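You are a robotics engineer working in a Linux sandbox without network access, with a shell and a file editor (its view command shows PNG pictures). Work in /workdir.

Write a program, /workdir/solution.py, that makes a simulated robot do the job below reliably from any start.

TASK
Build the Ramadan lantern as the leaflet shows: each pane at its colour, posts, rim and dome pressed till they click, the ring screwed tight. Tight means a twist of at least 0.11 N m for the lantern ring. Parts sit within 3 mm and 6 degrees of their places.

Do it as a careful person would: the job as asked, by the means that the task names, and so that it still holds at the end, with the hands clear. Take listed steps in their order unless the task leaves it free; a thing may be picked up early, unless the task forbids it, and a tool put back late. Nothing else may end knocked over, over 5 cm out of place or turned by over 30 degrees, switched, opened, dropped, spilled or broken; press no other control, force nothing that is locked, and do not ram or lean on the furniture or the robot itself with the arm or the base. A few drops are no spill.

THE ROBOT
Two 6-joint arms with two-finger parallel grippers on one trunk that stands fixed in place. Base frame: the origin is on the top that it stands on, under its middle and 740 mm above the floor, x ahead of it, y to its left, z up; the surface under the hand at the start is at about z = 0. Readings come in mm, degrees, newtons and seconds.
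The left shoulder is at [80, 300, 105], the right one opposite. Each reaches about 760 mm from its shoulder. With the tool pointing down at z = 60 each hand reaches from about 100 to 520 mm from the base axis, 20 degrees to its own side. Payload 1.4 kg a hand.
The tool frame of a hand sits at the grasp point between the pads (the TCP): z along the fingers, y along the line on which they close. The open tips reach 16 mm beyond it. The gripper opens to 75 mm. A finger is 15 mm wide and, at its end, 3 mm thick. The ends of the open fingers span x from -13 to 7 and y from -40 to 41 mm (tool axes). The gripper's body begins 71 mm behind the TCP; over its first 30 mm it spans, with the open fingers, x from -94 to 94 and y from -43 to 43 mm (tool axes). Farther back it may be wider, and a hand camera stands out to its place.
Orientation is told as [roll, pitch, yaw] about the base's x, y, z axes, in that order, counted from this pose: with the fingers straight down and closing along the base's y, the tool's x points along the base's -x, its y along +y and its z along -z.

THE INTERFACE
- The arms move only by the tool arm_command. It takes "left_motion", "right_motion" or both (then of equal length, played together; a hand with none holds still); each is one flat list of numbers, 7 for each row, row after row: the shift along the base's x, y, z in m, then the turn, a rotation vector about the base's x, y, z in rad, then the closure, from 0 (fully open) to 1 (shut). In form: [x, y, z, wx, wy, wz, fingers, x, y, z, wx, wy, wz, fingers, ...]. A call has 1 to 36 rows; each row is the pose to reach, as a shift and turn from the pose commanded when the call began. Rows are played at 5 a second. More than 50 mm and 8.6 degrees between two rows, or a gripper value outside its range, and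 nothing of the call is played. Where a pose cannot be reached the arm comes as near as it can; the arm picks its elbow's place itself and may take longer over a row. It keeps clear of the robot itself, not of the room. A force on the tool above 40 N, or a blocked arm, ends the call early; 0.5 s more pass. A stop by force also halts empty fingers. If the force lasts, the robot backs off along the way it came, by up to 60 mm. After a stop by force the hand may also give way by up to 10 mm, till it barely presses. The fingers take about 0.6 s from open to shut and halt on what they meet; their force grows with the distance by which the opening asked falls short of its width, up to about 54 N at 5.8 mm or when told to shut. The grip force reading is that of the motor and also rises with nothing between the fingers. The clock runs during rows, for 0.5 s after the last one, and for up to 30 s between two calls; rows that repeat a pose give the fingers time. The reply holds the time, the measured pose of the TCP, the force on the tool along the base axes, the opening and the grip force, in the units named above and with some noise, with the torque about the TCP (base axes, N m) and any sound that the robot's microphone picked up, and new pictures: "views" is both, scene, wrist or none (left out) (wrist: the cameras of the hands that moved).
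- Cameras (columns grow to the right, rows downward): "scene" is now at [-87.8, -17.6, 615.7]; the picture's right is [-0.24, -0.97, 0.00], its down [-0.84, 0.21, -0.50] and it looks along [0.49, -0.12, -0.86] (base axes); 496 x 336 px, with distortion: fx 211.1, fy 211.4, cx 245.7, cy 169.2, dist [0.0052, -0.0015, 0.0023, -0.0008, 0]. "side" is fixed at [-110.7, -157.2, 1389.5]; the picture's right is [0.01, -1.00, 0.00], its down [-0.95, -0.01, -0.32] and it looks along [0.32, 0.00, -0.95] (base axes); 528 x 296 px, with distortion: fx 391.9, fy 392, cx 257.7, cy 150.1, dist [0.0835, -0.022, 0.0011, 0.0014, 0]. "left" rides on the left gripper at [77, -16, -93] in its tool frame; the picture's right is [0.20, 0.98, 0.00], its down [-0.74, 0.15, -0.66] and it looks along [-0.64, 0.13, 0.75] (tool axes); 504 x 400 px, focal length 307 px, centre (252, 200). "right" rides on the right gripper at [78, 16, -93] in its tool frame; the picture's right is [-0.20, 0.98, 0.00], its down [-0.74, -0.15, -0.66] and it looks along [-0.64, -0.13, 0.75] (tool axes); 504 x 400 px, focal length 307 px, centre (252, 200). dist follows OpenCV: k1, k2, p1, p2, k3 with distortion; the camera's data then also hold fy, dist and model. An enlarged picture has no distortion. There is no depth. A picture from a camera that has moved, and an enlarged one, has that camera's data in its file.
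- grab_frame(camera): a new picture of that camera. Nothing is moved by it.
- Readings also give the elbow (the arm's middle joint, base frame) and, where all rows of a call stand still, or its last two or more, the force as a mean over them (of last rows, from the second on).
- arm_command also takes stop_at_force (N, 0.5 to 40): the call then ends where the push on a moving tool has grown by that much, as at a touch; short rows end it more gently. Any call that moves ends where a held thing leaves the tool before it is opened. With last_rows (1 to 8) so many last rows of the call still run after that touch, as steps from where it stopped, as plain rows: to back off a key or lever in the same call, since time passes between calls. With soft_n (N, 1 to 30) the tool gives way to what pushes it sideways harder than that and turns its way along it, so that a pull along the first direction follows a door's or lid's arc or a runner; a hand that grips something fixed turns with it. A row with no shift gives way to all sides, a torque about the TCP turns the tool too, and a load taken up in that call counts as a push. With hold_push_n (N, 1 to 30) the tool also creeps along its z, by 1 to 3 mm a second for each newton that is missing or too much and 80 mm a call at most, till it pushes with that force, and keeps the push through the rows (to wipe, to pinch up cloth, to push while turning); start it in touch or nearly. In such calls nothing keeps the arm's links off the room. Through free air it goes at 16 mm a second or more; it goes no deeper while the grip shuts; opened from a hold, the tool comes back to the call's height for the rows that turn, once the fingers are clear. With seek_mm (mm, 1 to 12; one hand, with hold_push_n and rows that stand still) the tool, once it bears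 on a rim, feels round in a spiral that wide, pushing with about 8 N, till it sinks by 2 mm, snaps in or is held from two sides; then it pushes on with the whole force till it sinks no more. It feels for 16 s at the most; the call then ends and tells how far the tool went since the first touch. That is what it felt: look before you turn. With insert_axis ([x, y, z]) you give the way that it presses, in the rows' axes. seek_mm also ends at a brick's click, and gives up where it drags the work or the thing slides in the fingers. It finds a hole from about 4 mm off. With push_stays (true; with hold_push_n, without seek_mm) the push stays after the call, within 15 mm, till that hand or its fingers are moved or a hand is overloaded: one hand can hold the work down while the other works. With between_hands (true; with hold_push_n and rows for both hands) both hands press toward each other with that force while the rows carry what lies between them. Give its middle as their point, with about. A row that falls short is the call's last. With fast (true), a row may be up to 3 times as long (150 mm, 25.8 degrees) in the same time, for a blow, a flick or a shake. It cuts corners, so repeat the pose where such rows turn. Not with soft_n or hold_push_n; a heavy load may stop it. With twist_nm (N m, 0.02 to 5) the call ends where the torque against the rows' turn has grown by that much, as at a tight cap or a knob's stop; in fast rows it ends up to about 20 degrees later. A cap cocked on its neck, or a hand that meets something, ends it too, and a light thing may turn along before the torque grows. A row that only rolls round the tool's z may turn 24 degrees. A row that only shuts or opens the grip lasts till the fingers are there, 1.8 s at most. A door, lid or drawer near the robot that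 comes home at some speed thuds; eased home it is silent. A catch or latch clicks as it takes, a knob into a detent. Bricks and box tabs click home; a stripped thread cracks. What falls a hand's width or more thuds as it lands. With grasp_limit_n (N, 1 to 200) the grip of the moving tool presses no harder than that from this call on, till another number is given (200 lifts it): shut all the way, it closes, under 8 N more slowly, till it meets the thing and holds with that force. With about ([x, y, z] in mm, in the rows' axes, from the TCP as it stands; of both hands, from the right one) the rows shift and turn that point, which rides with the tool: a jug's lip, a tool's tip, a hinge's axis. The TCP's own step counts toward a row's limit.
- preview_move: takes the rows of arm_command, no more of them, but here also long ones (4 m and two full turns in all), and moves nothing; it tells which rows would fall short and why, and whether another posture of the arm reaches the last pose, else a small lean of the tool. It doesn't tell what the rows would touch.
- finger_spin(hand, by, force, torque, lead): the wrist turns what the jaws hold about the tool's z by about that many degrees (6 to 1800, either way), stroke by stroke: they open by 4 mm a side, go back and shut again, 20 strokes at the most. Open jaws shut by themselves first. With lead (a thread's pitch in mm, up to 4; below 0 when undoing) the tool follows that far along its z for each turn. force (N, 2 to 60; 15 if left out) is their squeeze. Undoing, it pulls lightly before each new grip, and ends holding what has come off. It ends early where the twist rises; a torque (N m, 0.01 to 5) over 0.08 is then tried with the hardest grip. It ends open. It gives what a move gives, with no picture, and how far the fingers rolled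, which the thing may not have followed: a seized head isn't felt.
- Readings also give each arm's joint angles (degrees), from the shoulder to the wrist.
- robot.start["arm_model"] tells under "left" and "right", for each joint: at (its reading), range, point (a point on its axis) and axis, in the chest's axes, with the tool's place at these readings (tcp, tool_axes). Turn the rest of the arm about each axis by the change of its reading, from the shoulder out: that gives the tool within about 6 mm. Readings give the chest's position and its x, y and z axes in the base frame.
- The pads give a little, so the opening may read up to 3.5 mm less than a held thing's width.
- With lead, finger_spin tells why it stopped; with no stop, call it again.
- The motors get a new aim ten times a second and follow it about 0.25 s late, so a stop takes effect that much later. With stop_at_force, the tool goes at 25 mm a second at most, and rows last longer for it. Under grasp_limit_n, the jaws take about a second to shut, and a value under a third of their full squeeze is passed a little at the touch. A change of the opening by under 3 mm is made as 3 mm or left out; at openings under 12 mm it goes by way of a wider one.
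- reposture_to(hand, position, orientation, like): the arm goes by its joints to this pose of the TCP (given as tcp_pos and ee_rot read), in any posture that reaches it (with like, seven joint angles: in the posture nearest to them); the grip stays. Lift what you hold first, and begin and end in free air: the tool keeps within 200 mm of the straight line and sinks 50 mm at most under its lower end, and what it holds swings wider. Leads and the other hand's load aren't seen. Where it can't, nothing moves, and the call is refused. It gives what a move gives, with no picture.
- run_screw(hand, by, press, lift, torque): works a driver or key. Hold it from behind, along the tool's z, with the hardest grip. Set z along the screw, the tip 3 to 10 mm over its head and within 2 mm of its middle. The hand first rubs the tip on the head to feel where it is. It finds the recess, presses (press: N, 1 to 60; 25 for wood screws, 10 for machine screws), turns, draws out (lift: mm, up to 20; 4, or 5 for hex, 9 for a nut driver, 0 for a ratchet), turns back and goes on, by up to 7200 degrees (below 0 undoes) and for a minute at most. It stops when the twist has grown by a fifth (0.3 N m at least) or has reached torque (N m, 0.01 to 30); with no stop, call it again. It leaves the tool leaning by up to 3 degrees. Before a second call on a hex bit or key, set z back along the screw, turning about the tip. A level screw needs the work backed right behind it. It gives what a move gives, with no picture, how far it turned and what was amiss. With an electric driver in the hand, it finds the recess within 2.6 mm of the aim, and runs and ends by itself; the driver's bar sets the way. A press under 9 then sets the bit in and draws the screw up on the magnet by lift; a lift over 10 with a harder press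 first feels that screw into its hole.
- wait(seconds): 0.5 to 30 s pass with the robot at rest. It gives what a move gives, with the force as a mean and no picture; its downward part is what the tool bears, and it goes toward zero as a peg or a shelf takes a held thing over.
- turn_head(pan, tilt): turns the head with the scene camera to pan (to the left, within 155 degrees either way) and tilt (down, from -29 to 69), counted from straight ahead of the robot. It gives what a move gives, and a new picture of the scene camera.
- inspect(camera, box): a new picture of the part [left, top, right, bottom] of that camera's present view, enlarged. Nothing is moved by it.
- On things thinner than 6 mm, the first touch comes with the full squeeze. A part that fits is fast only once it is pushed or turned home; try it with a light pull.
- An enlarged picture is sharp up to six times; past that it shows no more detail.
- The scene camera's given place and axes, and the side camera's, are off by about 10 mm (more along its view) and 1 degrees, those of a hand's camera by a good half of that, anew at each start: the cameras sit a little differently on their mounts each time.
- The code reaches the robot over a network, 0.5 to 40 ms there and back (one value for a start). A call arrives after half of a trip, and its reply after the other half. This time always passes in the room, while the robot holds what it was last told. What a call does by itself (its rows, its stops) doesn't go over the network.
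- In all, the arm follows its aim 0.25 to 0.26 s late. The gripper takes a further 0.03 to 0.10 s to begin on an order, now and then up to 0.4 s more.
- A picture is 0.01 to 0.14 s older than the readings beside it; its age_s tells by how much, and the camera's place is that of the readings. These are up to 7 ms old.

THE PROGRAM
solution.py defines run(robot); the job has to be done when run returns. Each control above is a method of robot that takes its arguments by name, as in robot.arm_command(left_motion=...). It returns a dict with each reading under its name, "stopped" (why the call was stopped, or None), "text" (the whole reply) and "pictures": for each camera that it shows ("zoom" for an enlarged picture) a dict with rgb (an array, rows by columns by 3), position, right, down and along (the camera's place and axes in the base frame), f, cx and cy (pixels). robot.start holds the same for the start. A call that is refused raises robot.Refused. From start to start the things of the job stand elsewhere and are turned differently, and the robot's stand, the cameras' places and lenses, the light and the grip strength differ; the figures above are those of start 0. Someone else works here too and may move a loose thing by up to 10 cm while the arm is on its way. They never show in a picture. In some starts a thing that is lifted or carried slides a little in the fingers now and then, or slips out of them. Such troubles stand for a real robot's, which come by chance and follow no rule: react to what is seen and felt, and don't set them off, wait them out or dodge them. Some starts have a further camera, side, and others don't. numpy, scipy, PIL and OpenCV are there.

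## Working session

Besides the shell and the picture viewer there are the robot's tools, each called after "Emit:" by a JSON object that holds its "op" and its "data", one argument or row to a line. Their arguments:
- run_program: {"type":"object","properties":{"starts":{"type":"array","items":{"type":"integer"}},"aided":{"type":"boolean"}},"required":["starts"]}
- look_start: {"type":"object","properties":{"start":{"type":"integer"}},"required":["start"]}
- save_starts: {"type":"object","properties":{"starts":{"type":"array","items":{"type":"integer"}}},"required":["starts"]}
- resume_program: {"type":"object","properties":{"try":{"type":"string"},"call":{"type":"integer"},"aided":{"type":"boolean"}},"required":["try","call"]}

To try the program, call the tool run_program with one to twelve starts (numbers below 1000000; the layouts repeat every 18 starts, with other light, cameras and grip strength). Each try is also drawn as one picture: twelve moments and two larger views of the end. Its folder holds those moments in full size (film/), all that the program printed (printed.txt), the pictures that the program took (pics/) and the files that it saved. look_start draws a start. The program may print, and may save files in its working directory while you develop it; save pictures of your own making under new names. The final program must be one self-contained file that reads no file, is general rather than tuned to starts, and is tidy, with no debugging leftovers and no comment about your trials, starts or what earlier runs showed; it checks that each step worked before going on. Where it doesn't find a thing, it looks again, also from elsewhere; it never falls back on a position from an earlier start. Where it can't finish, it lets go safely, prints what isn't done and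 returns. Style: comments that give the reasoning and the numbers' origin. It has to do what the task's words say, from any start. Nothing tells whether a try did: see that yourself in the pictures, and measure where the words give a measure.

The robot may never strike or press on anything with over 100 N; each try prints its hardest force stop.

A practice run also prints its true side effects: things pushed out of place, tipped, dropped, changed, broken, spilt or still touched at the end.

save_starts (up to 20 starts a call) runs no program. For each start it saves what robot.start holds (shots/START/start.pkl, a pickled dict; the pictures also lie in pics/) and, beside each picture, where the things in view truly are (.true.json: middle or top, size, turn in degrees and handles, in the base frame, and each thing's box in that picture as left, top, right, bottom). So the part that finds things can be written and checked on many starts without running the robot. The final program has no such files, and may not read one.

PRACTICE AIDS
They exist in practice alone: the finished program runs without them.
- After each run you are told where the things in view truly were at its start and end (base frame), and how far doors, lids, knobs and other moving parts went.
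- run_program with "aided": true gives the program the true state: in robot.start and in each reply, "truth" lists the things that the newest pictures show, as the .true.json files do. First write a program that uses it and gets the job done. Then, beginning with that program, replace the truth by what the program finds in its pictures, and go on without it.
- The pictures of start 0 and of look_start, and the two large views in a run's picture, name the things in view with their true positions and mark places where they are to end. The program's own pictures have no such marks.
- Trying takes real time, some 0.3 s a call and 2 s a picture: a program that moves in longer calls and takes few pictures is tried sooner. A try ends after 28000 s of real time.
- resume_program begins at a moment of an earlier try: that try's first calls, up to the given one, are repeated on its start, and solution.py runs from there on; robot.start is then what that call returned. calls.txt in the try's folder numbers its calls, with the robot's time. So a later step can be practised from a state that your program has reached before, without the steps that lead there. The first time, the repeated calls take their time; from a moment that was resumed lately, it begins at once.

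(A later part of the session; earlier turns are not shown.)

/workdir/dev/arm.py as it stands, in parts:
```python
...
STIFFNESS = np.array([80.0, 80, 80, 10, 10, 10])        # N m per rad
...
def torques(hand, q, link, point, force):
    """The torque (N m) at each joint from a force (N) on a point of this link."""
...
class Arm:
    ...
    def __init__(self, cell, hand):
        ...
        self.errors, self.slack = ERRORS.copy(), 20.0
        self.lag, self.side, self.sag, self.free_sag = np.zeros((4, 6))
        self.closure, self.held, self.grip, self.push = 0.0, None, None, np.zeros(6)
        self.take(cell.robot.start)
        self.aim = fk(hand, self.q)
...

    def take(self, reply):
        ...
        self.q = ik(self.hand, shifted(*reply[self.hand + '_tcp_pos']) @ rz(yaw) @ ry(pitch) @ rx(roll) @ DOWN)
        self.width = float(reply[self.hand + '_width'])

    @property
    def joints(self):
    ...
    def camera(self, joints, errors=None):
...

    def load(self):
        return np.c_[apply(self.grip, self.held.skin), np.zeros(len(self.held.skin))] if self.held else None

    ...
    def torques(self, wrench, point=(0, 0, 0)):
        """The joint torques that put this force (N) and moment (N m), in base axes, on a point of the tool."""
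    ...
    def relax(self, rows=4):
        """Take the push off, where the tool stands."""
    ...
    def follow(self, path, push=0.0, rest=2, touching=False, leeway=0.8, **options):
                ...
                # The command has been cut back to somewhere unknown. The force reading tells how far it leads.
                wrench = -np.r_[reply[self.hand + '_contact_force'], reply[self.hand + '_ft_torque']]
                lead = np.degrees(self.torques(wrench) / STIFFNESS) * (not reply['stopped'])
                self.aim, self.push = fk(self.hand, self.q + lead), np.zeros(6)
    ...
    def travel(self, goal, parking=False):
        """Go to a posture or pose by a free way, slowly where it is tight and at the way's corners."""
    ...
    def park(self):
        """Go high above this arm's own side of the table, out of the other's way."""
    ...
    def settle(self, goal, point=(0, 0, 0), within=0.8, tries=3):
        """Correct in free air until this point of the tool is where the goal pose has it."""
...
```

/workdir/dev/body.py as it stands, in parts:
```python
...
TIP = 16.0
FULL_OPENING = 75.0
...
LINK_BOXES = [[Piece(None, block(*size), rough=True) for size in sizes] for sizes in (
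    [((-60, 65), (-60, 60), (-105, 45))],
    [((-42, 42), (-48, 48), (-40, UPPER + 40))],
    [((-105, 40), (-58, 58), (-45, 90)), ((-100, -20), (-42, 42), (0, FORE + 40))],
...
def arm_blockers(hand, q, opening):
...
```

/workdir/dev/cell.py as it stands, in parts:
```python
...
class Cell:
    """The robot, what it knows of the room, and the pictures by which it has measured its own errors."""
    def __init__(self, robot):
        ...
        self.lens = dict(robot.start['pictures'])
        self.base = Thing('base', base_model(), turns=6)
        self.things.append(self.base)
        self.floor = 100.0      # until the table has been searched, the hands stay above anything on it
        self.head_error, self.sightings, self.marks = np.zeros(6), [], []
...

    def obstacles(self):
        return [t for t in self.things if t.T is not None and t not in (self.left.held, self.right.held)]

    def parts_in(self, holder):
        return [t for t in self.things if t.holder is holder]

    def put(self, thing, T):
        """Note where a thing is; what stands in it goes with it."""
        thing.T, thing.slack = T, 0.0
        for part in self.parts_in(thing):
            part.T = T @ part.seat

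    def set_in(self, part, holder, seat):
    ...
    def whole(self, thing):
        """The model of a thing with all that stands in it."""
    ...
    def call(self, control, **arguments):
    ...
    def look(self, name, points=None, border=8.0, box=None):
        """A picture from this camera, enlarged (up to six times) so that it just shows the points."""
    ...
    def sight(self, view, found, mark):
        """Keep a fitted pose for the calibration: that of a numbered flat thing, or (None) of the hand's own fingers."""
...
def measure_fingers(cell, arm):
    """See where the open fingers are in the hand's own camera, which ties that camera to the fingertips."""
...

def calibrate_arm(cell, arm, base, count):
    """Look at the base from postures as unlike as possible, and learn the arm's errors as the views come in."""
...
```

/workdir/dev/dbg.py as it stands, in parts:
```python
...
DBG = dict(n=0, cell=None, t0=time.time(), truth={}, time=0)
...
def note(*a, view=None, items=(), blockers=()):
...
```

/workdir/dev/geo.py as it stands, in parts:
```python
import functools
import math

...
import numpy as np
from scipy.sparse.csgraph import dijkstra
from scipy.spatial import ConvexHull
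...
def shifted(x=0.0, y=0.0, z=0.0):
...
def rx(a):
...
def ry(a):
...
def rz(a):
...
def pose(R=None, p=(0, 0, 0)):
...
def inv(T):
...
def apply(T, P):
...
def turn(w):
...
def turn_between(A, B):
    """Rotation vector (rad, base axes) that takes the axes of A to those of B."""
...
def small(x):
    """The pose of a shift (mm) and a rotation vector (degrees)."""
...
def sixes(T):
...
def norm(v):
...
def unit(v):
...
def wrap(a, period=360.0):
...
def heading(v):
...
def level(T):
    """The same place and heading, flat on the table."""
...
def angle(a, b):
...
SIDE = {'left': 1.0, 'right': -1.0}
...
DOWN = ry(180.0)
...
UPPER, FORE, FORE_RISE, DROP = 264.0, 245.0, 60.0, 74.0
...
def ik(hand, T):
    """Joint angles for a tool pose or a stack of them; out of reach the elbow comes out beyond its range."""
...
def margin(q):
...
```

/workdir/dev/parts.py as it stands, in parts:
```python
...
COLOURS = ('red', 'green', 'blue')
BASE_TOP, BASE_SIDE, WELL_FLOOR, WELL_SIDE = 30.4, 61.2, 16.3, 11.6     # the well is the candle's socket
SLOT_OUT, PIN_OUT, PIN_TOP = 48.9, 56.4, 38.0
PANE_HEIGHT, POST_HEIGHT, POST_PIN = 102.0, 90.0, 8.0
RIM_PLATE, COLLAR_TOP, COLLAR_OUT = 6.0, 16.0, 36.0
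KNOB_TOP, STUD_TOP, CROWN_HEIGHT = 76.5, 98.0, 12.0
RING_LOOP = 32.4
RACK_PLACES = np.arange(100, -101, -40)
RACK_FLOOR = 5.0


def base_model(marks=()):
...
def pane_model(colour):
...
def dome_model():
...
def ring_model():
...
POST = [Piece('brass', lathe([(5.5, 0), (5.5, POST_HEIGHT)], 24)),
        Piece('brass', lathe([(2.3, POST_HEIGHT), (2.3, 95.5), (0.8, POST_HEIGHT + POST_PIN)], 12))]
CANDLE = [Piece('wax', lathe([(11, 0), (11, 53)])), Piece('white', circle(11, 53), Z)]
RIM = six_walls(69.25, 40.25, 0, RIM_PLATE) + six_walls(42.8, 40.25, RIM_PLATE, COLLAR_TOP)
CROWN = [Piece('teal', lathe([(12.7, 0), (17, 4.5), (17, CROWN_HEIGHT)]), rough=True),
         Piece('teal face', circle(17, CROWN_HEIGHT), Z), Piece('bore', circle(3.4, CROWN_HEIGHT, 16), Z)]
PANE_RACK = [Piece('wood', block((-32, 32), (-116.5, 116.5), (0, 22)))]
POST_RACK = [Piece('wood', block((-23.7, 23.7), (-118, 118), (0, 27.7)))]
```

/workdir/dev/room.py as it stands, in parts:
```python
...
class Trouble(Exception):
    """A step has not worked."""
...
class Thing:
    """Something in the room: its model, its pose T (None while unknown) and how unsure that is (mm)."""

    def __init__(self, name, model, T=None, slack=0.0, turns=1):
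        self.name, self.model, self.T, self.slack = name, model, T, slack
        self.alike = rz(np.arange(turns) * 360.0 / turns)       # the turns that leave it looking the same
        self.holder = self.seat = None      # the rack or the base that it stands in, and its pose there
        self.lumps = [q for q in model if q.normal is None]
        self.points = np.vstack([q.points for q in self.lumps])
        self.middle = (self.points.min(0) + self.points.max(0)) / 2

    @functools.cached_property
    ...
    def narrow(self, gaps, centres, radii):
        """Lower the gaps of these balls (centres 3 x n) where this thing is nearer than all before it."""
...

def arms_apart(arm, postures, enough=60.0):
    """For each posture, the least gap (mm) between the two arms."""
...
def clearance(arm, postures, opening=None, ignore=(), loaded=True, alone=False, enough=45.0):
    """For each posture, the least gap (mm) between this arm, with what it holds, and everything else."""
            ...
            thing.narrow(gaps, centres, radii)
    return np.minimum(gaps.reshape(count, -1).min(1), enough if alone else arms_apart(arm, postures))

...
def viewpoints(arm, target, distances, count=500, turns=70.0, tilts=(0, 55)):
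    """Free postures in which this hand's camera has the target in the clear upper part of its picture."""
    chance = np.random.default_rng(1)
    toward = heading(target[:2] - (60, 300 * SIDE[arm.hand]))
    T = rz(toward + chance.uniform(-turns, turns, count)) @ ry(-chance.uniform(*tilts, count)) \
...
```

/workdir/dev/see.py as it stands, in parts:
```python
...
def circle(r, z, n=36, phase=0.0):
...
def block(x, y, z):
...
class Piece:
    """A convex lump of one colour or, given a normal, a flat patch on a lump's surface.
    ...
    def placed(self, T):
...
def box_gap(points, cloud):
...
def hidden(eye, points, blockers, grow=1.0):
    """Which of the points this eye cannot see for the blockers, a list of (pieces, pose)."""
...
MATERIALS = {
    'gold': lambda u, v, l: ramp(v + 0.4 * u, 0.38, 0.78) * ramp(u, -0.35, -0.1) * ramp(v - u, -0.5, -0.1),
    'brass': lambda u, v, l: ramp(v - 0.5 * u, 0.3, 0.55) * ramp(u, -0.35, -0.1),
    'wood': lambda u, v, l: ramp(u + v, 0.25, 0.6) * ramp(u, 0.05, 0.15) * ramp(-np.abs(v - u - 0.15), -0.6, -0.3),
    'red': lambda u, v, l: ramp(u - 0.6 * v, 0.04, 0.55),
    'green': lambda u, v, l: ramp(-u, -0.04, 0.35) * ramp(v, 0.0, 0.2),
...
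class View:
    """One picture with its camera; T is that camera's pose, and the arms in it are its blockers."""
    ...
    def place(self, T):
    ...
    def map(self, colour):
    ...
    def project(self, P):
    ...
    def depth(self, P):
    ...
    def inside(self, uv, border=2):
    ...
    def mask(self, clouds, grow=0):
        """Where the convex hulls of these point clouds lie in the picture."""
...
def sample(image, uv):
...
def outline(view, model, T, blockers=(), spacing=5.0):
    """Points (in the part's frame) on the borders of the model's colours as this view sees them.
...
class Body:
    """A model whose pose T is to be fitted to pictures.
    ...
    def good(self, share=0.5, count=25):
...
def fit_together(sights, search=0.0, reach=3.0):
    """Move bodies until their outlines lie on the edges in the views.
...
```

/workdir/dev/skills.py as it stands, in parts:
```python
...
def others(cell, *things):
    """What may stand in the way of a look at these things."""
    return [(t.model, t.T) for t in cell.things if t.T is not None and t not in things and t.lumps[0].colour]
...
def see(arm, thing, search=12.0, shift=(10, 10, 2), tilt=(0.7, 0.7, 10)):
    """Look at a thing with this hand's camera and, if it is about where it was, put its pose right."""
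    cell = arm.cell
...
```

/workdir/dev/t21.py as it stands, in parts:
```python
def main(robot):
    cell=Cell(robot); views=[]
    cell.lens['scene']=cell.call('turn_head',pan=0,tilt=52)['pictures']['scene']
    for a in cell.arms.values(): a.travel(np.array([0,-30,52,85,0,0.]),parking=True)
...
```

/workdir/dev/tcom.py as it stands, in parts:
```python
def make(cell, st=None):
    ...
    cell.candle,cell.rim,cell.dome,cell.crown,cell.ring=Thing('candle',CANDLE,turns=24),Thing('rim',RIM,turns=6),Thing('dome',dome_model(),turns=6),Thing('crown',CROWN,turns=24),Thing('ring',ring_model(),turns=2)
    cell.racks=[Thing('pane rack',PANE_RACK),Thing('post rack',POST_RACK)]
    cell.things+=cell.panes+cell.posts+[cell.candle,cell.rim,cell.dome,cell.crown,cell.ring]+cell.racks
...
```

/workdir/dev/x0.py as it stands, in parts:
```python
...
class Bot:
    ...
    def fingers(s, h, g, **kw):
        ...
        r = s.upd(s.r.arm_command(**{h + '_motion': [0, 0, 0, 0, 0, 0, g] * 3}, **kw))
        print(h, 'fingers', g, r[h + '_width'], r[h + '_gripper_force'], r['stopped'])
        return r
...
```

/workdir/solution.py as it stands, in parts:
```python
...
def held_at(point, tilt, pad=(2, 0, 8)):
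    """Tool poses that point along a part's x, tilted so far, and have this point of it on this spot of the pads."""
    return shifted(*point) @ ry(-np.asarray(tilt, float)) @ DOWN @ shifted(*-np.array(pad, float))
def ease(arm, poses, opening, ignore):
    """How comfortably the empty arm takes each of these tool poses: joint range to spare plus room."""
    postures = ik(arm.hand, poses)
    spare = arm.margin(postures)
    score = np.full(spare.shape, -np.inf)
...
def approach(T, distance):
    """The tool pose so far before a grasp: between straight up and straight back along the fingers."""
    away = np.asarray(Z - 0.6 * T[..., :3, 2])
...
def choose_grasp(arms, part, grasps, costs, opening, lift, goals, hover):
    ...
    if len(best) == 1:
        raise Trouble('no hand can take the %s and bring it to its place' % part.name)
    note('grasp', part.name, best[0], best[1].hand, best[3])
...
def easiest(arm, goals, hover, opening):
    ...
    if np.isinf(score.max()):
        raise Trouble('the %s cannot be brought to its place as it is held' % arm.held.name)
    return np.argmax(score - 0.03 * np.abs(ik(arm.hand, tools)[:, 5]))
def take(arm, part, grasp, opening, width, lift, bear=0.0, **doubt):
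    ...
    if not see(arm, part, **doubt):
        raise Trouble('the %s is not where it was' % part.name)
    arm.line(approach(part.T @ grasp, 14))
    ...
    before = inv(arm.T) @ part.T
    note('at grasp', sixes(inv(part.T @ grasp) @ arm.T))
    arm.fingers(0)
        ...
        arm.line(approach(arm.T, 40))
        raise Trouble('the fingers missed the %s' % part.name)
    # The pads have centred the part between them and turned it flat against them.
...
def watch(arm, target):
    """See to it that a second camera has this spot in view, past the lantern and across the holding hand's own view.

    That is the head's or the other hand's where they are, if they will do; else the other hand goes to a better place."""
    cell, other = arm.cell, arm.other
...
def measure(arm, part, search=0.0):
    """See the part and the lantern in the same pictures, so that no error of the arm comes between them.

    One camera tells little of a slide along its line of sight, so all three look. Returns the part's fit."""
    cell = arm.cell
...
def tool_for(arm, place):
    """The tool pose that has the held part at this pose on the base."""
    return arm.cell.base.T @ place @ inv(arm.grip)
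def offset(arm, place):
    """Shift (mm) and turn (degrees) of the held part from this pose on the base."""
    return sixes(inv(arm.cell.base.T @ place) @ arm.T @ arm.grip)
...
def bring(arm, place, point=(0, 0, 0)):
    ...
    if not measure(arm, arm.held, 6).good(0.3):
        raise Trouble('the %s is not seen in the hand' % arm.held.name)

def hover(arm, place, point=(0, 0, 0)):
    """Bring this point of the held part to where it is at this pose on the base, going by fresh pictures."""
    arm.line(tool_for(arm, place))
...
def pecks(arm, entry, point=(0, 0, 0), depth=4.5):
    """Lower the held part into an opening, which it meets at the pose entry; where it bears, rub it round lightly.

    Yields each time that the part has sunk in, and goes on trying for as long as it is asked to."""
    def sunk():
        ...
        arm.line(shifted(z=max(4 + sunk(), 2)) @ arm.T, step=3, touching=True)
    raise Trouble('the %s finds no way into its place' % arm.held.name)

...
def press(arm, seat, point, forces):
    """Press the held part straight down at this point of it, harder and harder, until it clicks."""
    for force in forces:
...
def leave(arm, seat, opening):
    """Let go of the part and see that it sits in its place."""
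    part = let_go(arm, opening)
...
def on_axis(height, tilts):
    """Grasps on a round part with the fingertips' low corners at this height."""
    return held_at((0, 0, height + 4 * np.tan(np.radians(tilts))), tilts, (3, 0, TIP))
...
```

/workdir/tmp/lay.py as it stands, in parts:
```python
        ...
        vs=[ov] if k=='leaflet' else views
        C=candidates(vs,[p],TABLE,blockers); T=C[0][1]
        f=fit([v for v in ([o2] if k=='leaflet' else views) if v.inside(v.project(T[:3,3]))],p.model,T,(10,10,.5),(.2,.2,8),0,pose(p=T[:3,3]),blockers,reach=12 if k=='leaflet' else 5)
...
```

View /workdir/tmp/a.png

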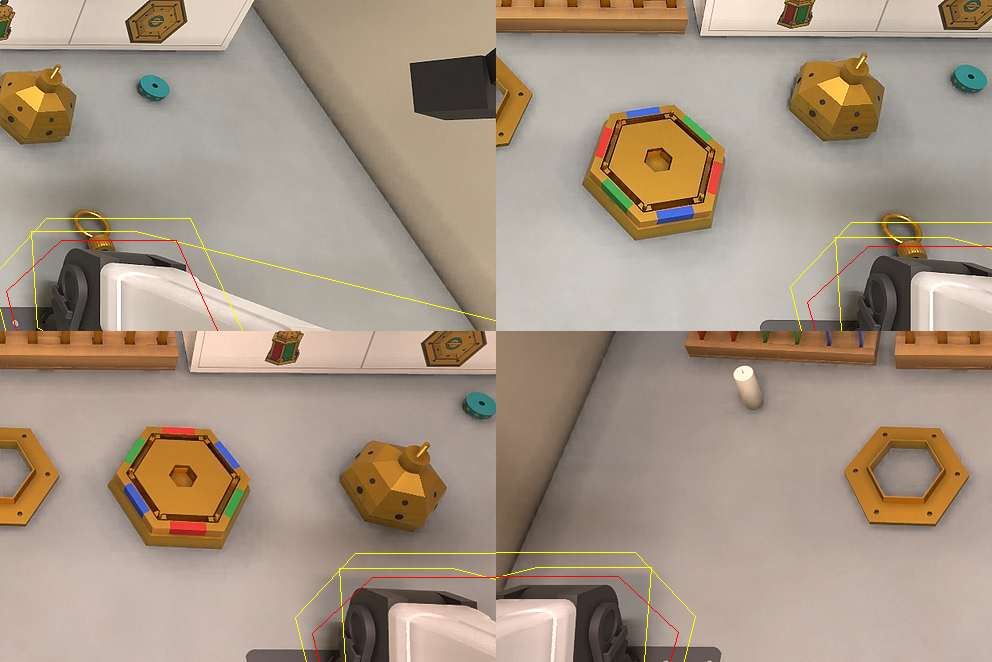

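```bash
cd /workdir && python3 - <<'E'
def sub(f,a,b):
    s=open(f).read(); assert s.count(a)==1,(f,a,s.count(a)); open(f,'w').write(s.replace(a,b))
sub('dev/body.py',"[((-60, 65), (-60, 60), (-105, 45))],\n    [((-42, 42), (-48, 48), (-40, UPPER + 40))],","[((-40, 42), (-46, 46), (-105, 28))],\n    [((-30, 30), (-42, 42), (-20, UPPER + 40))],")
sub('dev/parts.py',"RACK_FLOOR = 5.0\n","RACK_FLOOR = 5.0\nRING_ENTRY = 9.5        # how far above its seat the ring meets the stud's tip\n")
open('dev/parts.py','a').write('')
sub('dev/parts.py',"POST_RACK = [Piece('wood', block((-23.7, 23.7), (-118, 118), (0, 27.7)))]\n","""POST_RACK = [Piece('wood', block((-23.7, 23.7), (-118, 118), (0, 27.7)))]
LEAFLET = [Piece('paper', [(x + t, y, z) for y in (-212, 212) for x, z in ((0, 0), (80, 294)) for t in (0, 1)])]
""")
sub('dev/room.py','''    def __init__(self, name, model, T=None, slack=0.0, turns=1):
        self.name, self.model, self.T, self.slack = name, model, T, slack
        self.alike = rz(np.arange(turns) * 360.0 / turns)       # the turns that leave it looking the same
        self.holder = self.seat = None      # the rack or the base that it stands in, and its pose there
        self.lumps = [q for q in model if q.normal is None]
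        self.points = np.vstack([q.points for q in self.lumps])
        self.middle = (self.points.min(0) + self.points.max(0)) / 2
''','''    def __init__(self, name, model, T=None, slack=0.0, turns=1, rests=(np.eye(4),)):
        self.name, self.model, self.T, self.slack = name, model, T, slack
        self.alike = rz(np.arange(turns) * 360.0 / turns)       # the turns that leave its shape the same
        self.holder = self.seat = None      # the rack or the base that it stands in, and its pose there
        self.points = np.vstack([q.points for q in self.lumps])
        self.middle = (self.points.min(0) + self.points.max(0)) / 2
        self.rests = [self.resting(T) for T in rests]       # the ways that it lies on the table, the usual one first

    @property
    def lumps(self):
        return [q for q in self.model if q.normal is None]

    @property
    def radius(self):
        return np.linalg.norm(apply(self.rests[0], self.points)[:, :2], axis=1).max()

    def resting(self, T):
        """Turned as in T, with its middle over the origin and its lowest point on the table."""
        points = apply(pose(T), self.points)
        return pose(T, -np.r_[(points.min(0) + points.max(0))[:2] / 2, points[:, 2].min()])
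''')
sub('dev/room.py','''def arms_apart(''','''def table_gaps(cell, spots, ignore=(), enough=110.0):
    """How far each of these spots of the table is from the nearest thing."""
    gaps = np.full(len(spots), enough)
    for thing in cell.obstacles():
        if thing not in ignore:
            thing.narrow(gaps, (spots + 4 * Z).T, np.zeros(len(spots)))
    return gaps


def arms_apart(''')
sub('dev/arm.py',"self.closure, self.held, self.grip, self.push = 0.0, None, None, np.zeros(6)\n","""self.closure, self.push, self.shoulder = 0.0, np.zeros(6), np.array([60, 300 * SIDE[hand], 0])
        self.held = self.grip = self.held_width = None      # what it holds, the pose of that in the tool, the opening
""")
sub('dev/room.py',"toward = heading(target[:2] - (60, 300 * SIDE[arm.hand]))","toward = heading(target - arm.shoulder)")
sub('dev/cell.py',"""        self.base = Thing('base', base_model(), turns=6)
        self.things.append(self.base)
""","""        self.base = Thing('base', base_model(['glass'] * 6), turns=6)
        self.things.append(self.base)
        self.walls, self.racks, self.parts, self.site = [], [], [], None     # the site is where the base is to stand
""")
sub('dev/cell.py',"return [t for t in self.things if t.T is not None and t not in","return [t for t in self.things + self.walls if t.T is not None and t not in")
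sub('dev/cell.py',"""        thing.T, thing.slack = T, 0.0
        for part in self.parts_in(thing):
            part.T = T @ part.seat""","""        thing.T = T
        for part in self.parts_in(thing):
            part.T = None if T is None else T @ part.seat""")
s=open('dev/cell.py').read(); i=s.index('def calibrate_arm')
s=s[:i]+'''def calibrate_arm(cell, arm, count):
    """Look at the base from postures as unlike as possible, and learn the arm's errors as the views come in."""
    base, visited, seen, fingers, fresh = cell.base, [arm.joints], 0, False, arm.slack > 0
    arm.closure = 0.0
    for _ in range(2 * count):
        choices = viewpoints(arm, apply(base.T, (0, 0, 20)), (190, 400))
        if seen >= count or not len(choices):
            break
        unlike = cdist(choices, visited).min(1)
        visited.append(choices[np.argmax(unlike) if seen else np.argmin(np.abs(unlike - 30))])
        arm.travel(visited[-1])
        fingers = fingers or measure_fingers(cell, arm)
        doubt = 45.0 if fresh and seen < 3 else 15.0
        view, blockers = cell.look(arm.hand, apply(base.T, base.points), doubt), others(cell, base)
        found = fit([view], base.model, base.T, doubt, doubt / 7, doubt, blockers=blockers, reach=7)
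        found = fit([view], base.model, found.T, 10, 3, blockers=blockers)
        if found.good(0.55, 80):
            seen += 1
            cell.sight(view, found, len(cell.marks) - 1)
            cell.calibrate()
            base.T = shifted(*cell.marks[-1][:2]) @ rz(cell.marks[-1][2])
        note('calib', arm.hand, arm.joints, found.share, found.count, cell.marks[-1], view=view, items=[(base.model, found.T)])
    if seen < 3 or not fingers:
        raise Trouble('the %s hand cannot be calibrated' % arm.hand)
    arm.slack = 0.0


def calibrate(cell, count):
    """Have all three cameras look at the base where it now stands."""
    base = cell.base
    overlook(cell)
    found = glance(cell, 'scene', base, search=25, shift=20, tilt=2)
    if not found.good(0.5, 80):
        raise Trouble('the base is not where it was')
    cell.marks.append(np.r_[base.T[:2, 3], heading(base.T[:, 0])])
    cell.sight(found.view, fit([found.view], base.model, found.T, 10, 2), len(cell.marks) - 1)
    try:
        for arm in cell.arms.values():
            calibrate_arm(cell, arm, count)
    except Trouble:
        # The base may have been moved between two views, which would spoil the sums.
        cell.sightings = [s for s in cell.sightings if s[-1] != len(cell.marks) - 1]
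        raise
    note('calibrated', np.array(cell.calibrate()), cell.head_error, cell.left.errors[:6], cell.right.errors[:6])


'''
open('dev/cell.py','w').write(s)
E
cat > dev/find.py <<'E'
# ---------------------------------------------------------------- finding things on the table

TABLE = block(np.arange(92, 560, 4), np.arange(-780, 720, 4), (0,))     # all that either arm can reach
OVERLOOK = np.array([0, -22, 62, 80, 0, 0.0])       # the hand high up, out of the head's sight of the table


class Pattern:
    """A thing in one of the ways that it rests on the table, for a search over all places and turns."""

    def __init__(self, model, rest, period):
        self.model = [Piece(q.colour, q.points, q.normal) for q in model if q.colour in MATERIALS.keys() - {'gap', 'bore'}]
        points = apply(rest, np.vstack([q.points for q in model]))
        self.rest, self.height, self.radius = rest, points[:, 2].max(), np.linalg.norm(points[:, :2], axis=1).max()
        self.blur = np.clip(self.radius / 24, 2.0, 10.0)
        self.yaws = np.linspace(0, period, math.ceil(np.radians(period) * self.radius / (2.5 * self.blur)), endpoint=False)

    @functools.lru_cache(2000)
    def probes(self, slope, yaw):
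        """Points just inside and outside its outline, and their colours, for an eye that looks along x and so far down."""
        eye = shifted(z=self.height / 2) @ ry(90 + slope) @ rz(-90) @ shifted(z=-600)
        scale = min(1.5, 140 / math.hypot(self.radius, self.height / 2))
        view = View({'rgb': np.zeros((8, 8, 3)), 'f': 600 * scale, 'cx': 160, 'cy': 160}, eye)
        view.h = view.w = 320
        T = rz(yaw) @ self.rest
        spots, n, colours = outline(view, self.model, T)
        some = np.linspace(0, len(spots) - 1, min(len(spots), 60)).astype(int)
        spots, out = apply(T, spots[some]), self.blur * n[some] @ view.R[:, :2].T
        return np.stack([spots - out, spots + 1.4 * out]), colours[some]

    def search(self, view, spots, blockers):
        """The best score (0 to 1) at each of these spots of the table, and the yaw that gives it."""
        scores, yaws = np.zeros((2, len(spots)))
        middle = spots + Z * self.height / 2
        shown = np.flatnonzero(view.inside(view.project(middle)) & (view.depth(middle) > 80))
        if not len(shown):
            return scores, yaws
        k = view.f / np.median(view.depth(middle[shown]))
        free = 1 - view.mask([apply(T, q.points) for model, T in view.blockers + blockers for q in model], k).astype(np.float32)
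        free[[0, -1]] = free[:, [0, -1]] = 0
        around = cv2.blur(view.map(self.model[0].colour) * free, (int(1.5 * min(self.radius, 60) * k) + 1,) * 2)
        shown = shown[sample(around, view.project(middle[shown])) > 0.1]
        ray = middle[shown] - view.o
        bearing = np.degrees(np.arctan2(ray[:, 1], ray[:, 0]))
        slopes = 12 * np.round(np.degrees(np.arctan2(-ray[:, 2], np.hypot(*ray.T[:2]))) / 12)
        maps = {c: np.dstack([cv2.GaussianBlur(view.map(c), (0, 0), 0.6 * self.blur * k), free])
                for c in {q.colour for q in self.model}}
        for slope in np.unique(slopes):
            group, bearings = shown[slopes == slope], bearing[slopes == slope]
            frames = (inv(view.T) @ shifted(*spots[group].T) @ rz(bearings))[:, :3].astype(np.float32)
            for yaw in self.yaws:
                points, colours = self.probes(slope, yaw)
                total, seen = 0, np.full(len(group), 0.25 * len(colours) + 1)      # so a mostly hidden thing scores low
                for c in set(colours):
                    d = frames[:, :, :3] @ points[:, colours == c].reshape(-1, 3).T.astype(np.float32) + frames[:, :, 3:]
                    uv = np.stack([view.c[i] + view.f * d[:, i] / np.maximum(d[:, 2], 1) for i in (0, 1)], -1)
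                    inner, outer = np.split(sample(maps[c], uv), 2, axis=1)
                    weight = inner[..., 1] * outer[..., 1]
                    total = total + np.sum(weight * np.clip(inner[..., 0] - outer[..., 0], -0.3, 1), 1)
                    seen = seen + weight.sum(1)
                better = total / seen > scores[group]
                scores[group[better]], yaws[group[better]] = (total / seen)[better], (bearings + yaw)[better]
        return scores, yaws


def candidates(cell, thing, views, rests, count=3):
    """The poses on the table at which the thing matches these views best, with their scores, best first."""
    found, own = [], [thing] + cell.parts_in(thing)
    for rest in rests:
        symmetric = thing in cell.parts and abs(rest[2, 2]) > 0.99
        pattern = Pattern(cell.whole(thing), rest, 360 / len(thing.alike) if symmetric else 360)
        spots = TABLE[np.all(TABLE[:, :2] % (4 if pattern.blur < 4 else 8) < 4, 1)]
        spots = spots[table_gaps(cell, spots, own, 1.0) > -15]
        scores, yaws = np.array([pattern.search(view, spots, others(cell, *own)) for view in views]).transpose(1, 0, 2)
        yaws, scores = yaws[scores.argmax(0), np.arange(len(spots))], scores.max(0)
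        for _ in range(count):
            k = np.argmax(scores)
            found.append((scores[k], shifted(*spots[k]) @ rz(yaws[k]) @ rest))
            scores[np.linalg.norm(spots - spots[k], axis=1) < max(25, 0.6 * pattern.radius)] = 0
    return [(score, T) for score, T in sorted(found, key=lambda f: -f[0])[:count] if score > 0.12]


def others(cell, *things):
    """What may stand in the way of a look at these things."""
    return [(t.model, t.T) for t in cell.things if t.T is not None and t not in things and t.lumps[0].colour]


def glance(cell, camera, thing, guess=None, search=12.0, shift=(10, 10, 2), tilt=(0.7, 0.7, 10), reach=3.0):
    """Fit a thing, with all that stands in it, to a new picture enlarged to where it is thought to be."""
    guess = thing.T if guess is None else guess
    model, blockers = cell.whole(thing), others(cell, thing, *cell.parts_in(thing))
    view = cell.look(camera, apply(guess, np.vstack([q.points for q in model])), search + 6)
    found = fit([view], model, guess, shift, tilt, search, pose(p=guess[:3, 3]), blockers, reach)
    found.view = view
    note('see', camera, thing.name, found.T, sixes(inv(guess) @ found.T), found.share, found.count, view=view, items=[(model, found.T)], blockers=blockers)
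    return found


def see(arm, thing, **doubt):
    """Look at a thing with this hand's camera and, if it is about where it was, put its pose right."""
    found = glance(arm.cell, arm.hand, thing, **doubt)
    if found.good(0.45):
        arm.cell.put(thing, found.T)
    return found.good(0.45)


def turn_to(arm, target, distances, ignore=()):
    """Go to the nearest posture that gives this hand's camera a clear look at the target, from above and aslant."""
    choices = viewpoints(arm, target, distances, turns=45, tilts=(0, 35))
    if len(choices):
        choices = choices[np.argsort(np.linalg.norm(choices - arm.joints, axis=1))[:25]]
        blockers = others(arm.cell, *ignore)
        covered = [hidden(eye, target + circle(12, 0, 6), blockers).sum() for eye in arm.camera(choices)[:, :3, 3]]
        arm.travel(choices[np.argmin(covered)])
    return len(choices) > 0


def look_over(arm, thing):
    """Go and see a thing as a whole before the hand comes near it."""
    near, own = 170 + thing.radius, [thing] + arm.cell.parts_in(thing)
    return turn_to(arm, apply(thing.T, thing.middle), (near, near + 90), own) and see(arm, thing, search=20)


def overlook(cell):
    for arm in cell.arms.values():
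        if np.abs(arm.joints - OVERLOOK).max() > 8:
            arm.travel(OVERLOOK, parking=True)


def head_views(cell):
    """The whole table in eight enlarged pictures."""
    overlook(cell)
    return [cell.look('scene', block(x, (y - 200, y + 200), (0, 100)), 0)
            for x in ((120, 340), (300, 560)) for y in (-510, -170, 170, 510)]


def hand_views(cell, near):
    """Pictures from the hands of what lies behind things for the head, beginning near this point."""
    for spot in sorted(block((190, 430), (-520, -290, -60, 170, 380), (20,)), key=lambda p: norm(p - near)):
        for arm in sorted(cell.arms.values(), key=lambda arm: abs(norm(spot - arm.shoulder) - 330)):
            if not arm.held and turn_to(arm, spot, (260, 380)):
                yield [cell.look(arm.hand)]
                break


def pick_out(cell, thing, views, rests):
    """Check the likeliest places in a closer picture each, and note the thing at the one that fits best."""
    best = (0, None)
    for score, guess in candidates(cell, thing, views, rests):
        if score < 0.6 * best[0]:
            break
        found = glance(cell, views[0].name, thing, guess, search=8, reach=max(4, thing.radius / 18))
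        note('candidate', thing.name, score, found.share, found.count)
        if found.good(0.5) and score * found.share > best[0]:
            best = (score * found.share, found.T)
    cell.put(thing, best[1])
    return best[1] is not None


def locate(cell, thing, views=None):
    """Search the table for a thing: with the head, and then with the hands' cameras."""
    last = TABLE.mean(0) if thing.T is None else thing.T[:3, 3]
    thing.holder = None
    cell.put(thing, None)
    floor, cell.floor = cell.floor, 100.0       # it may stand anywhere, so the hands keep above it
    try:
        if not pick_out(cell, thing, views or head_views(cell), thing.rests) \
                and not any(pick_out(cell, thing, views, thing.rests) for views in hand_views(cell, last)):
            raise Trouble('the %s is nowhere to be seen' % thing.name)
    finally:
        cell.floor = floor


def find_wall(views, outward, offsets):
    """The wall that faces this way: it is where the table's grey meets the walls' colour."""
    line = offsets[:, None, None] * outward + np.arange(-800, 800, 10)[:, None] * np.cross(Z, outward)
    scores = 0
    for view in views:
        table, wall, beyond = (sample(view.map(colour), view.project(line + d * outward))
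                               for colour, d in (('table', -4), ('wall', 4), ('wall', 16)))
        shown = view.inside(view.project(line)) & (line[..., 0] > 0)
        scores = scores + np.sum(table * np.minimum(wall, beyond) * shown, 1)
    note('wall', outward, offsets[np.argmax(scores)], scores.max())
    return Thing('wall', [Piece(None, block((0, 400), (-1000, 1000), (0, 900)))],
                 rz(heading(outward)) @ shifted(offsets[np.argmax(scores)]))


def find_room(cell, views, leaflet, slack):
    """Note the three walls and the leaflet's stand, which is taken to be solid behind the sheet."""
    cell.walls = []
    if not pick_out(cell, leaflet, [cell.look('scene')], leaflet.rests):
        raise Trouble('the leaflet is not seen')
    sheet = leaflet.points
    cell.walls = [Thing('stand', [Piece(None, np.vstack([sheet, sheet + 150 * X]))], leaflet.T)] \
        + [find_wall(views, way, np.arange(near, 850, 2.0)) for way, near in ((X, 400), (Y, 330), (-Y, 330))]
    for wall in cell.walls:
        wall.slack = slack


def colour_scores(view, points, blockers=()):
    """How well those of the points that are in sight match each of the panes' colours."""
    points = points[~hidden(view.o, points, view.blockers + list(blockers))]
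    return [sample(view.map(colour), view.project(points)).sum() / (len(points) + 1) for colour in COLOURS]


def read_marks(cell):
    """The colour of the mark at each of the base's six slots."""
    base = cell.base
    view = cell.look('scene', apply(base.T, base.points))
    mark = block((55.5, 57, 58.5), np.arange(-12, 13, 4), (BASE_TOP,))
    scores = np.array([colour_scores(view, apply(base.T @ rz(60 * k + 30), mark)) for k in range(6)])
    note('marks', scores.max(1), scores.argmax(1), np.sort(scores, 1)[:, 1])
    if scores.max(1).min() < 0.3:
        raise Trouble("the base's colour marks cannot be read")
    return [COLOURS[k] for k in scores.argmax(1)]


def match_panes(cell, rack, marks):
    """For each pane in the rack, the slot whose mark it matches; done for all together, so that each slot gets one."""
    panes = cell.parts_in(rack)
    view = cell.look('scene', apply(rack.T, np.vstack([q.points for q in cell.whole(rack)])))
    face = block(np.arange(-17, 18, 4), (0,), np.arange(30, 99, 4))
    scores = np.array([colour_scores(view, apply(pane.T, face), others(cell, pane)) for pane in panes])
    _, slots = linear_sum_assignment(-scores[:, [COLOURS.index(colour) for colour in marks]])
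    note('panes', scores.max(1), scores.argmax(1), np.sort(scores, 1)[:, 1], slots)
    if any(COLOURS[k] != marks[slot] for k, slot in zip(scores.argmax(1), slots)):
        raise Trouble("the panes' colours do not match the base's marks")
    return slots


E
sed -i 's/^from scipy.sparse.csgraph import dijkstra/from scipy.optimize import linear_sum_assignment\nfrom scipy.sparse.csgraph import dijkstra/' dev/geo.py
```

```text
(no output)
```

```bash
cd /workdir && cat > dev/skills.py <<'E'
# ---------------------------------------------------------------- taking a thing

class Hold:
    """Ways to take a thing: tool poses on it, what each costs, the opening to come with and its width there.

    bear is how far below the grasp to aim where the fingertips are to rest on a shoulder of the part."""

    def __init__(self, poses, costs, opening, width, bear=0.0):
        self.poses, self.costs = poses.reshape(-1, 4, 4), np.broadcast_to(costs, poses.shape[:-2]).ravel()
        self.opening, self.width, self.bear = opening, width, bear


def held_at(point, tilt, pad=(2, 0, 8)):
    """Tool poses that point along a part's x, tilted so far, and have this point of it on this spot of the pads."""
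    return shifted(*point) @ ry(-np.asarray(tilt, float)) @ DOWN @ shifted(*-np.array(pad, float))


def on_axis(height, tilts):
    """Grasps on a round part with the fingertips' low corners at this height."""
    return held_at((0, 0, height + 4 * np.tan(np.radians(tilts))), tilts, (3, 0, TIP))


def ease(arm, poses, opening, ignore):
    """How comfortably the empty arm takes each of these tool poses: joint range to spare plus room.

    Other things being equal, the wrist is best left unrolled."""
    postures = ik(arm.hand, poses)
    spare = arm.margin(postures)
    score = np.full(spare.shape, -np.inf)
    if np.any(spare > 2):
        room = clearance(arm, postures[spare > 2], opening, ignore, loaded=False, alone=True, enough=12.0)
        score[spare > 2] = np.where(room > 0, np.minimum(spare[spare > 2], 14) + room, -np.inf)
    return score - 0.03 * np.abs(postures[..., 5])


def approach(T, distance):
    """The tool pose so far before a grasp: between straight up and straight back along the fingers."""
    away = np.asarray(Z - 0.6 * T[..., :3, 2])
    out = np.array(T)
    out[..., :3, 3] += distance * away / np.linalg.norm(away, axis=-1, keepdims=True)
    return out


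def ease_at(arm, poses, opening, ignore, height=30.0):
    """The same for a whole visit to each of these grasps: coming up to it, and moving straight up or down there."""
    score = ease(arm, poses, opening, ignore)
    for others_too in (approach(poses, 40), shifted(z=height) @ poses):
        open_yet = np.isfinite(score)
        score[open_yet] = np.minimum(score[open_yet], ease(arm, others_too[open_yet], opening, ignore))
    return score


def choose_grasp(cell, part, holds, goals, hover):
    """The way to take a part with which both taking it and setting it down at one of the goals are easiest.

    Returns the arm, the hold, the tool's pose on the part and the part's pose, turned to suit; or None."""
    best, choice = -np.inf, None
    for arm, hold in itertools.product(cell.arms.values(), holds):
        take = ease_at(arm, (part.T @ part.alike)[:, None] @ hold.poses, hold.opening, [part]) - hold.costs
        usable = np.flatnonzero(np.isfinite(take).any(0))
        if len(usable):
            score = take[:, usable] + ease_at(arm, goals[:, None] @ hold.poses[usable], hold.opening, [part], hover).max(0)
            i, j = np.unravel_index(np.argmax(score), score.shape)
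            if score[i, j] > best:
                best, choice = score[i, j], (arm, hold, hold.poses[usable[j]], part.T @ part.alike[i])
    note('grasp', part.name, best, *(choice[0].hand, choice[2], ik(choice[0].hand, choice[3] @ choice[2])) * 1) if choice else note('grasp', part.name, 'none')
    return choice


def take(arm, part, hold, grasp):
    """Come up to a part, looking at it on the way, and close on it."""
    # A part in a holder is held to its place but may lean; on the table it is the other way round.
    doubt = {'shift': (4, 4, 2), 'tilt': (2, 2, 3)} if part.holder else {}
    arm.closure = 1 - hold.opening / FULL_OPENING
    arm.travel(approach(part.T @ grasp, 40))
    if not see(arm, part, search=14, **doubt):
        raise Trouble('the %s is not where it was' % part.name)
    arm.line(approach(part.T @ grasp, 14))
    see(arm, part, search=0, **doubt)
    if hold.bear:
        arm.settle(shifted(z=9) @ part.T @ grasp, (2, 0, TIP))
        arm.line(shifted(z=-hold.bear) @ part.T @ grasp, step=3, touching=True)
    else:
        arm.settle(part.T @ grasp, (2, 0, 8), 1.5, 2)
    off = sixes(inv(arm.T) @ part.T @ grasp)
    note('at grasp', off)
    arm.fingers(0)
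    note('closed', arm.width, DBG['last'][arm.hand + '_gripper_force'])
    if not max(hold.width - 5.0, 1.0) < arm.width < hold.width + 2.5:
        arm.fingers(hold.opening)
        arm.line(approach(arm.T, 40))
        raise Trouble('the fingers missed the %s' % part.name)
    # The pads have centred the part between them and turned it flat against them.
    part.holder = None
    arm.hold(part, small(off * [1, 0, 1, 0, 1, 0]) @ inv(grasp))


def grab(cell, part, holds, goals, hover):
    """Take and lift a part so that it can be set down at one of the goals. Returns the arm, or None if no grasp will do."""
    for arm in cell.arms.values():
        if arm.held is part:
            return arm
    choice = choose_grasp(cell, part, holds, goals, hover)
    whole = part.holder or part
    if whole is part or whole.slack:
        arm = choice[0] if choice else cell.nearest_arm(part)
        if not look_over(arm, whole):
            raise Trouble('the %s is not where it was' % whole.name)
        choice = choose_grasp(cell, part, holds, goals, hover)
    if choice:
        arm, hold, grasp, part.T = choice
        take(arm, part, hold, grasp)
        arm.line(shifted(z=30) @ arm.T)
        note('lifted', arm.width)
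        return arm


def easiest(arm, goals, hover):
    """Of the poses that would all do for the held part, the one that the arm reaches best."""
    score = ease_at(arm, goals @ inv(arm.grip), arm.width + 10, [arm.held], hover)
    if np.isinf(score.max()):
        raise Trouble('the %s cannot be brought to its place as it is held' % arm.held.name)
    return np.argmax(score)


def let_go(arm, gap=14.0):
    """Open the fingers by so much and draw them away."""
    part, arm.held = arm.held, None
    arm.fingers(min(arm.width + gap, FULL_OPENING))
    arm.line(approach(arm.T, 35))
    return part


# ---------------------------------------------------------------- bringing a part into the lantern

def lantern_body(cell, without=None):
    """The base with what is built into it. Panes and candle stand loosely, so nothing is measured by them."""
    model, parts = list(cell.base.model), [part for part in cell.parts_in(cell.base) if part is not without]
    for part in parts:
        for q in part.model:
            colour = 'gold' if q.colour == 'brass' else q.colour
            model.append(Piece(colour, q.points, q.normal, q.rough or colour in COLOURS + ('wax', 'white')).placed(part.seat))
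    return Body(model, cell.base.T, (3, 3, 2), (0.6, 0.6, 1.2), blockers=others(cell, cell.base, *parts))


def facing(camera, target):
    return angle(target - camera[:3, 3], camera[:3, :3] @ (0, -0.2, 1)) < 25


def watch(arm, target):
    """See to it that a second camera has this spot in view, past the lantern and across the holding hand's own view.

    That is the head's or the other hand's where they are, if they will do; else the other hand goes to a better place."""
    cell, other = arm.cell, arm.other
    choices = np.vstack([other.joints, other.joints, viewpoints(other, target, (190, 330), 1200, 80, (15, 75))])
    blockers = others(cell, arm.held) + arm_blockers(arm.hand, arm.joints, arm.width)
    spots, own = target + np.vstack([circle(7, 2, 6), circle(7, 18, 6)]), unit((target - cell.camera(arm.hand)[:3, 3])[:2])
    cameras = other.camera(choices)
    cameras[0] = cell.camera('scene')
    sight = target - cameras[:, :3, 3]
    sight /= np.linalg.norm(sight, axis=1, keepdims=True)
    score = np.abs(sight[:, 0] * own[1] - sight[:, 1] * own[0]) - np.abs(sight[:, 2] + 0.5) \
        - 0.003 * np.linalg.norm(choices - other.joints, axis=1) + 0.02 * np.minimum(arms_apart(other, choices), 50)
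    score[:2] += 0.5, 0.3 if facing(cameras[1], target) else -9
    shortlist = np.union1d(np.argsort(-score)[:60], [0, 1])
    shown = np.array([1 - hidden(T[:3, 3], spots, blockers).mean() for T in cameras[shortlist]])
    for best in shortlist[np.argsort(-score[shortlist] - 2.5 * shown)[:3]]:
        note('watch', best, len(choices), sight[best], score[best], shown[list(shortlist).index(best)])
        with contextlib.suppress(Trouble):
            return best < 2 or other.travel(choices[best], parking=True)


def measure(arm, part, search=0.0):
    """See the part and the lantern in the same pictures, so that no error of the arm comes between them.

    One camera tells little of a slide along its line of sight, so all three look. Returns the part's fit."""
    cell = arm.cell
    lantern = lantern_body(cell, part)
    around = apply(cell.base.T, np.vstack([q.points for q in lantern.model if not q.rough]))
    points = np.vstack([apply(part.T, part.points), around[around[:, 2] > part.T[2, 3] - 125]])
    near = cell.look(arm.hand, points, 8 + search)
    fit_together([(near, lantern, None)], 8)
    note('lantern', lantern.x[:3], np.degrees(lantern.x[3:]), lantern.share, lantern.count)
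    if not lantern.good(0.3, 30):
        note('  ', view=near, items=[(lantern.model, lantern.T, lantern.blockers)])
        raise Trouble('the lantern is not where it was')
    cell.put(cell.base, lantern.T)
    views = []
    for name in ['scene'] + [arm.other.hand] * facing(cell.camera(arm.other.hand), points.mean(0)):
        far, seen = cell.look(name, points, 8 + search), lantern_body(cell, part)
        fit_together([(far, seen, None)], 8)
        note('  far', name, seen.x[:3], seen.share, seen.count)
        if seen.good(0.5, 50):
            far.place(inv(seen.motion) @ far.T)
            views.append(far)
    # A part that has slid in the fingers may also have swung about the pads.
    tries, pads, loose = [], arm.T @ shifted(2, 0, 8), 2.0 if search else 1.0
    for swing in (0, -9, 9, -18, 18) if search and part is arm.held else (0,):
        lantern = lantern_body(cell, part)
        if part is arm.held:
            body = Body(part.model, pads @ ry(swing) @ inv(pads) @ part.T, loose * np.array([1.3, 0.4, 1.3]),
                        loose * np.array([0.5, 1.3, 0.5]), pads, others(cell, part))
        else:
            body = Body(part.model, part.T, (loose, loose, 3), (1.5, 1.5, 6), blockers=others(cell, part))
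        fit_together([(near, lantern, None), (near, body, None)] + [(far, body, lantern) for far in views], search)
        tries.append((body, lantern))
        note('held', swing, body.x[:3], np.degrees(body.x[3:]), body.share, body.count, 'rel', inv(lantern.T) @ body.T)
        if body.good(0.5):
            break
    body, lantern = max(tries, key=lambda pair: pair[0].share * pair[0].count)
    for v in views: v.place(lantern.motion @ v.T)  # DBG
    cell.put(cell.base, lantern.T)
    for v in [near] + views: note('  ', view=v, items=[(part.model, body.T, others(cell, part)), (lantern.model, lantern.T, lantern.blockers)])
    if body.good(0.3) and part is arm.held:
        part.T, arm.grip = body.T, inv(arm.T) @ body.T
    return body


def tool_for(arm, place):
    """The tool pose that has the held part at this pose on the base."""
    return arm.cell.base.T @ place @ inv(arm.grip)


def offset(arm, place):
    """Shift (mm) and turn (degrees) of the held part from this pose on the base."""
    return sixes(inv(arm.cell.base.T @ place) @ arm.T @ arm.grip)


def bring(arm, place):
    """Carry the held part to this pose on the base, and see how it lies in the hand."""
    cell = arm.cell
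    cell.put(cell.base, level(cell.base.T))
    arm.travel(tool_for(arm, place))
    watch(arm, apply(cell.base.T @ place, (0, 0, 0)))
    if not measure(arm, arm.held, 6).good(0.3) and not measure(arm, arm.held, 14).good(0.3):
        raise Trouble('the %s is not seen in the hand' % arm.held.name)
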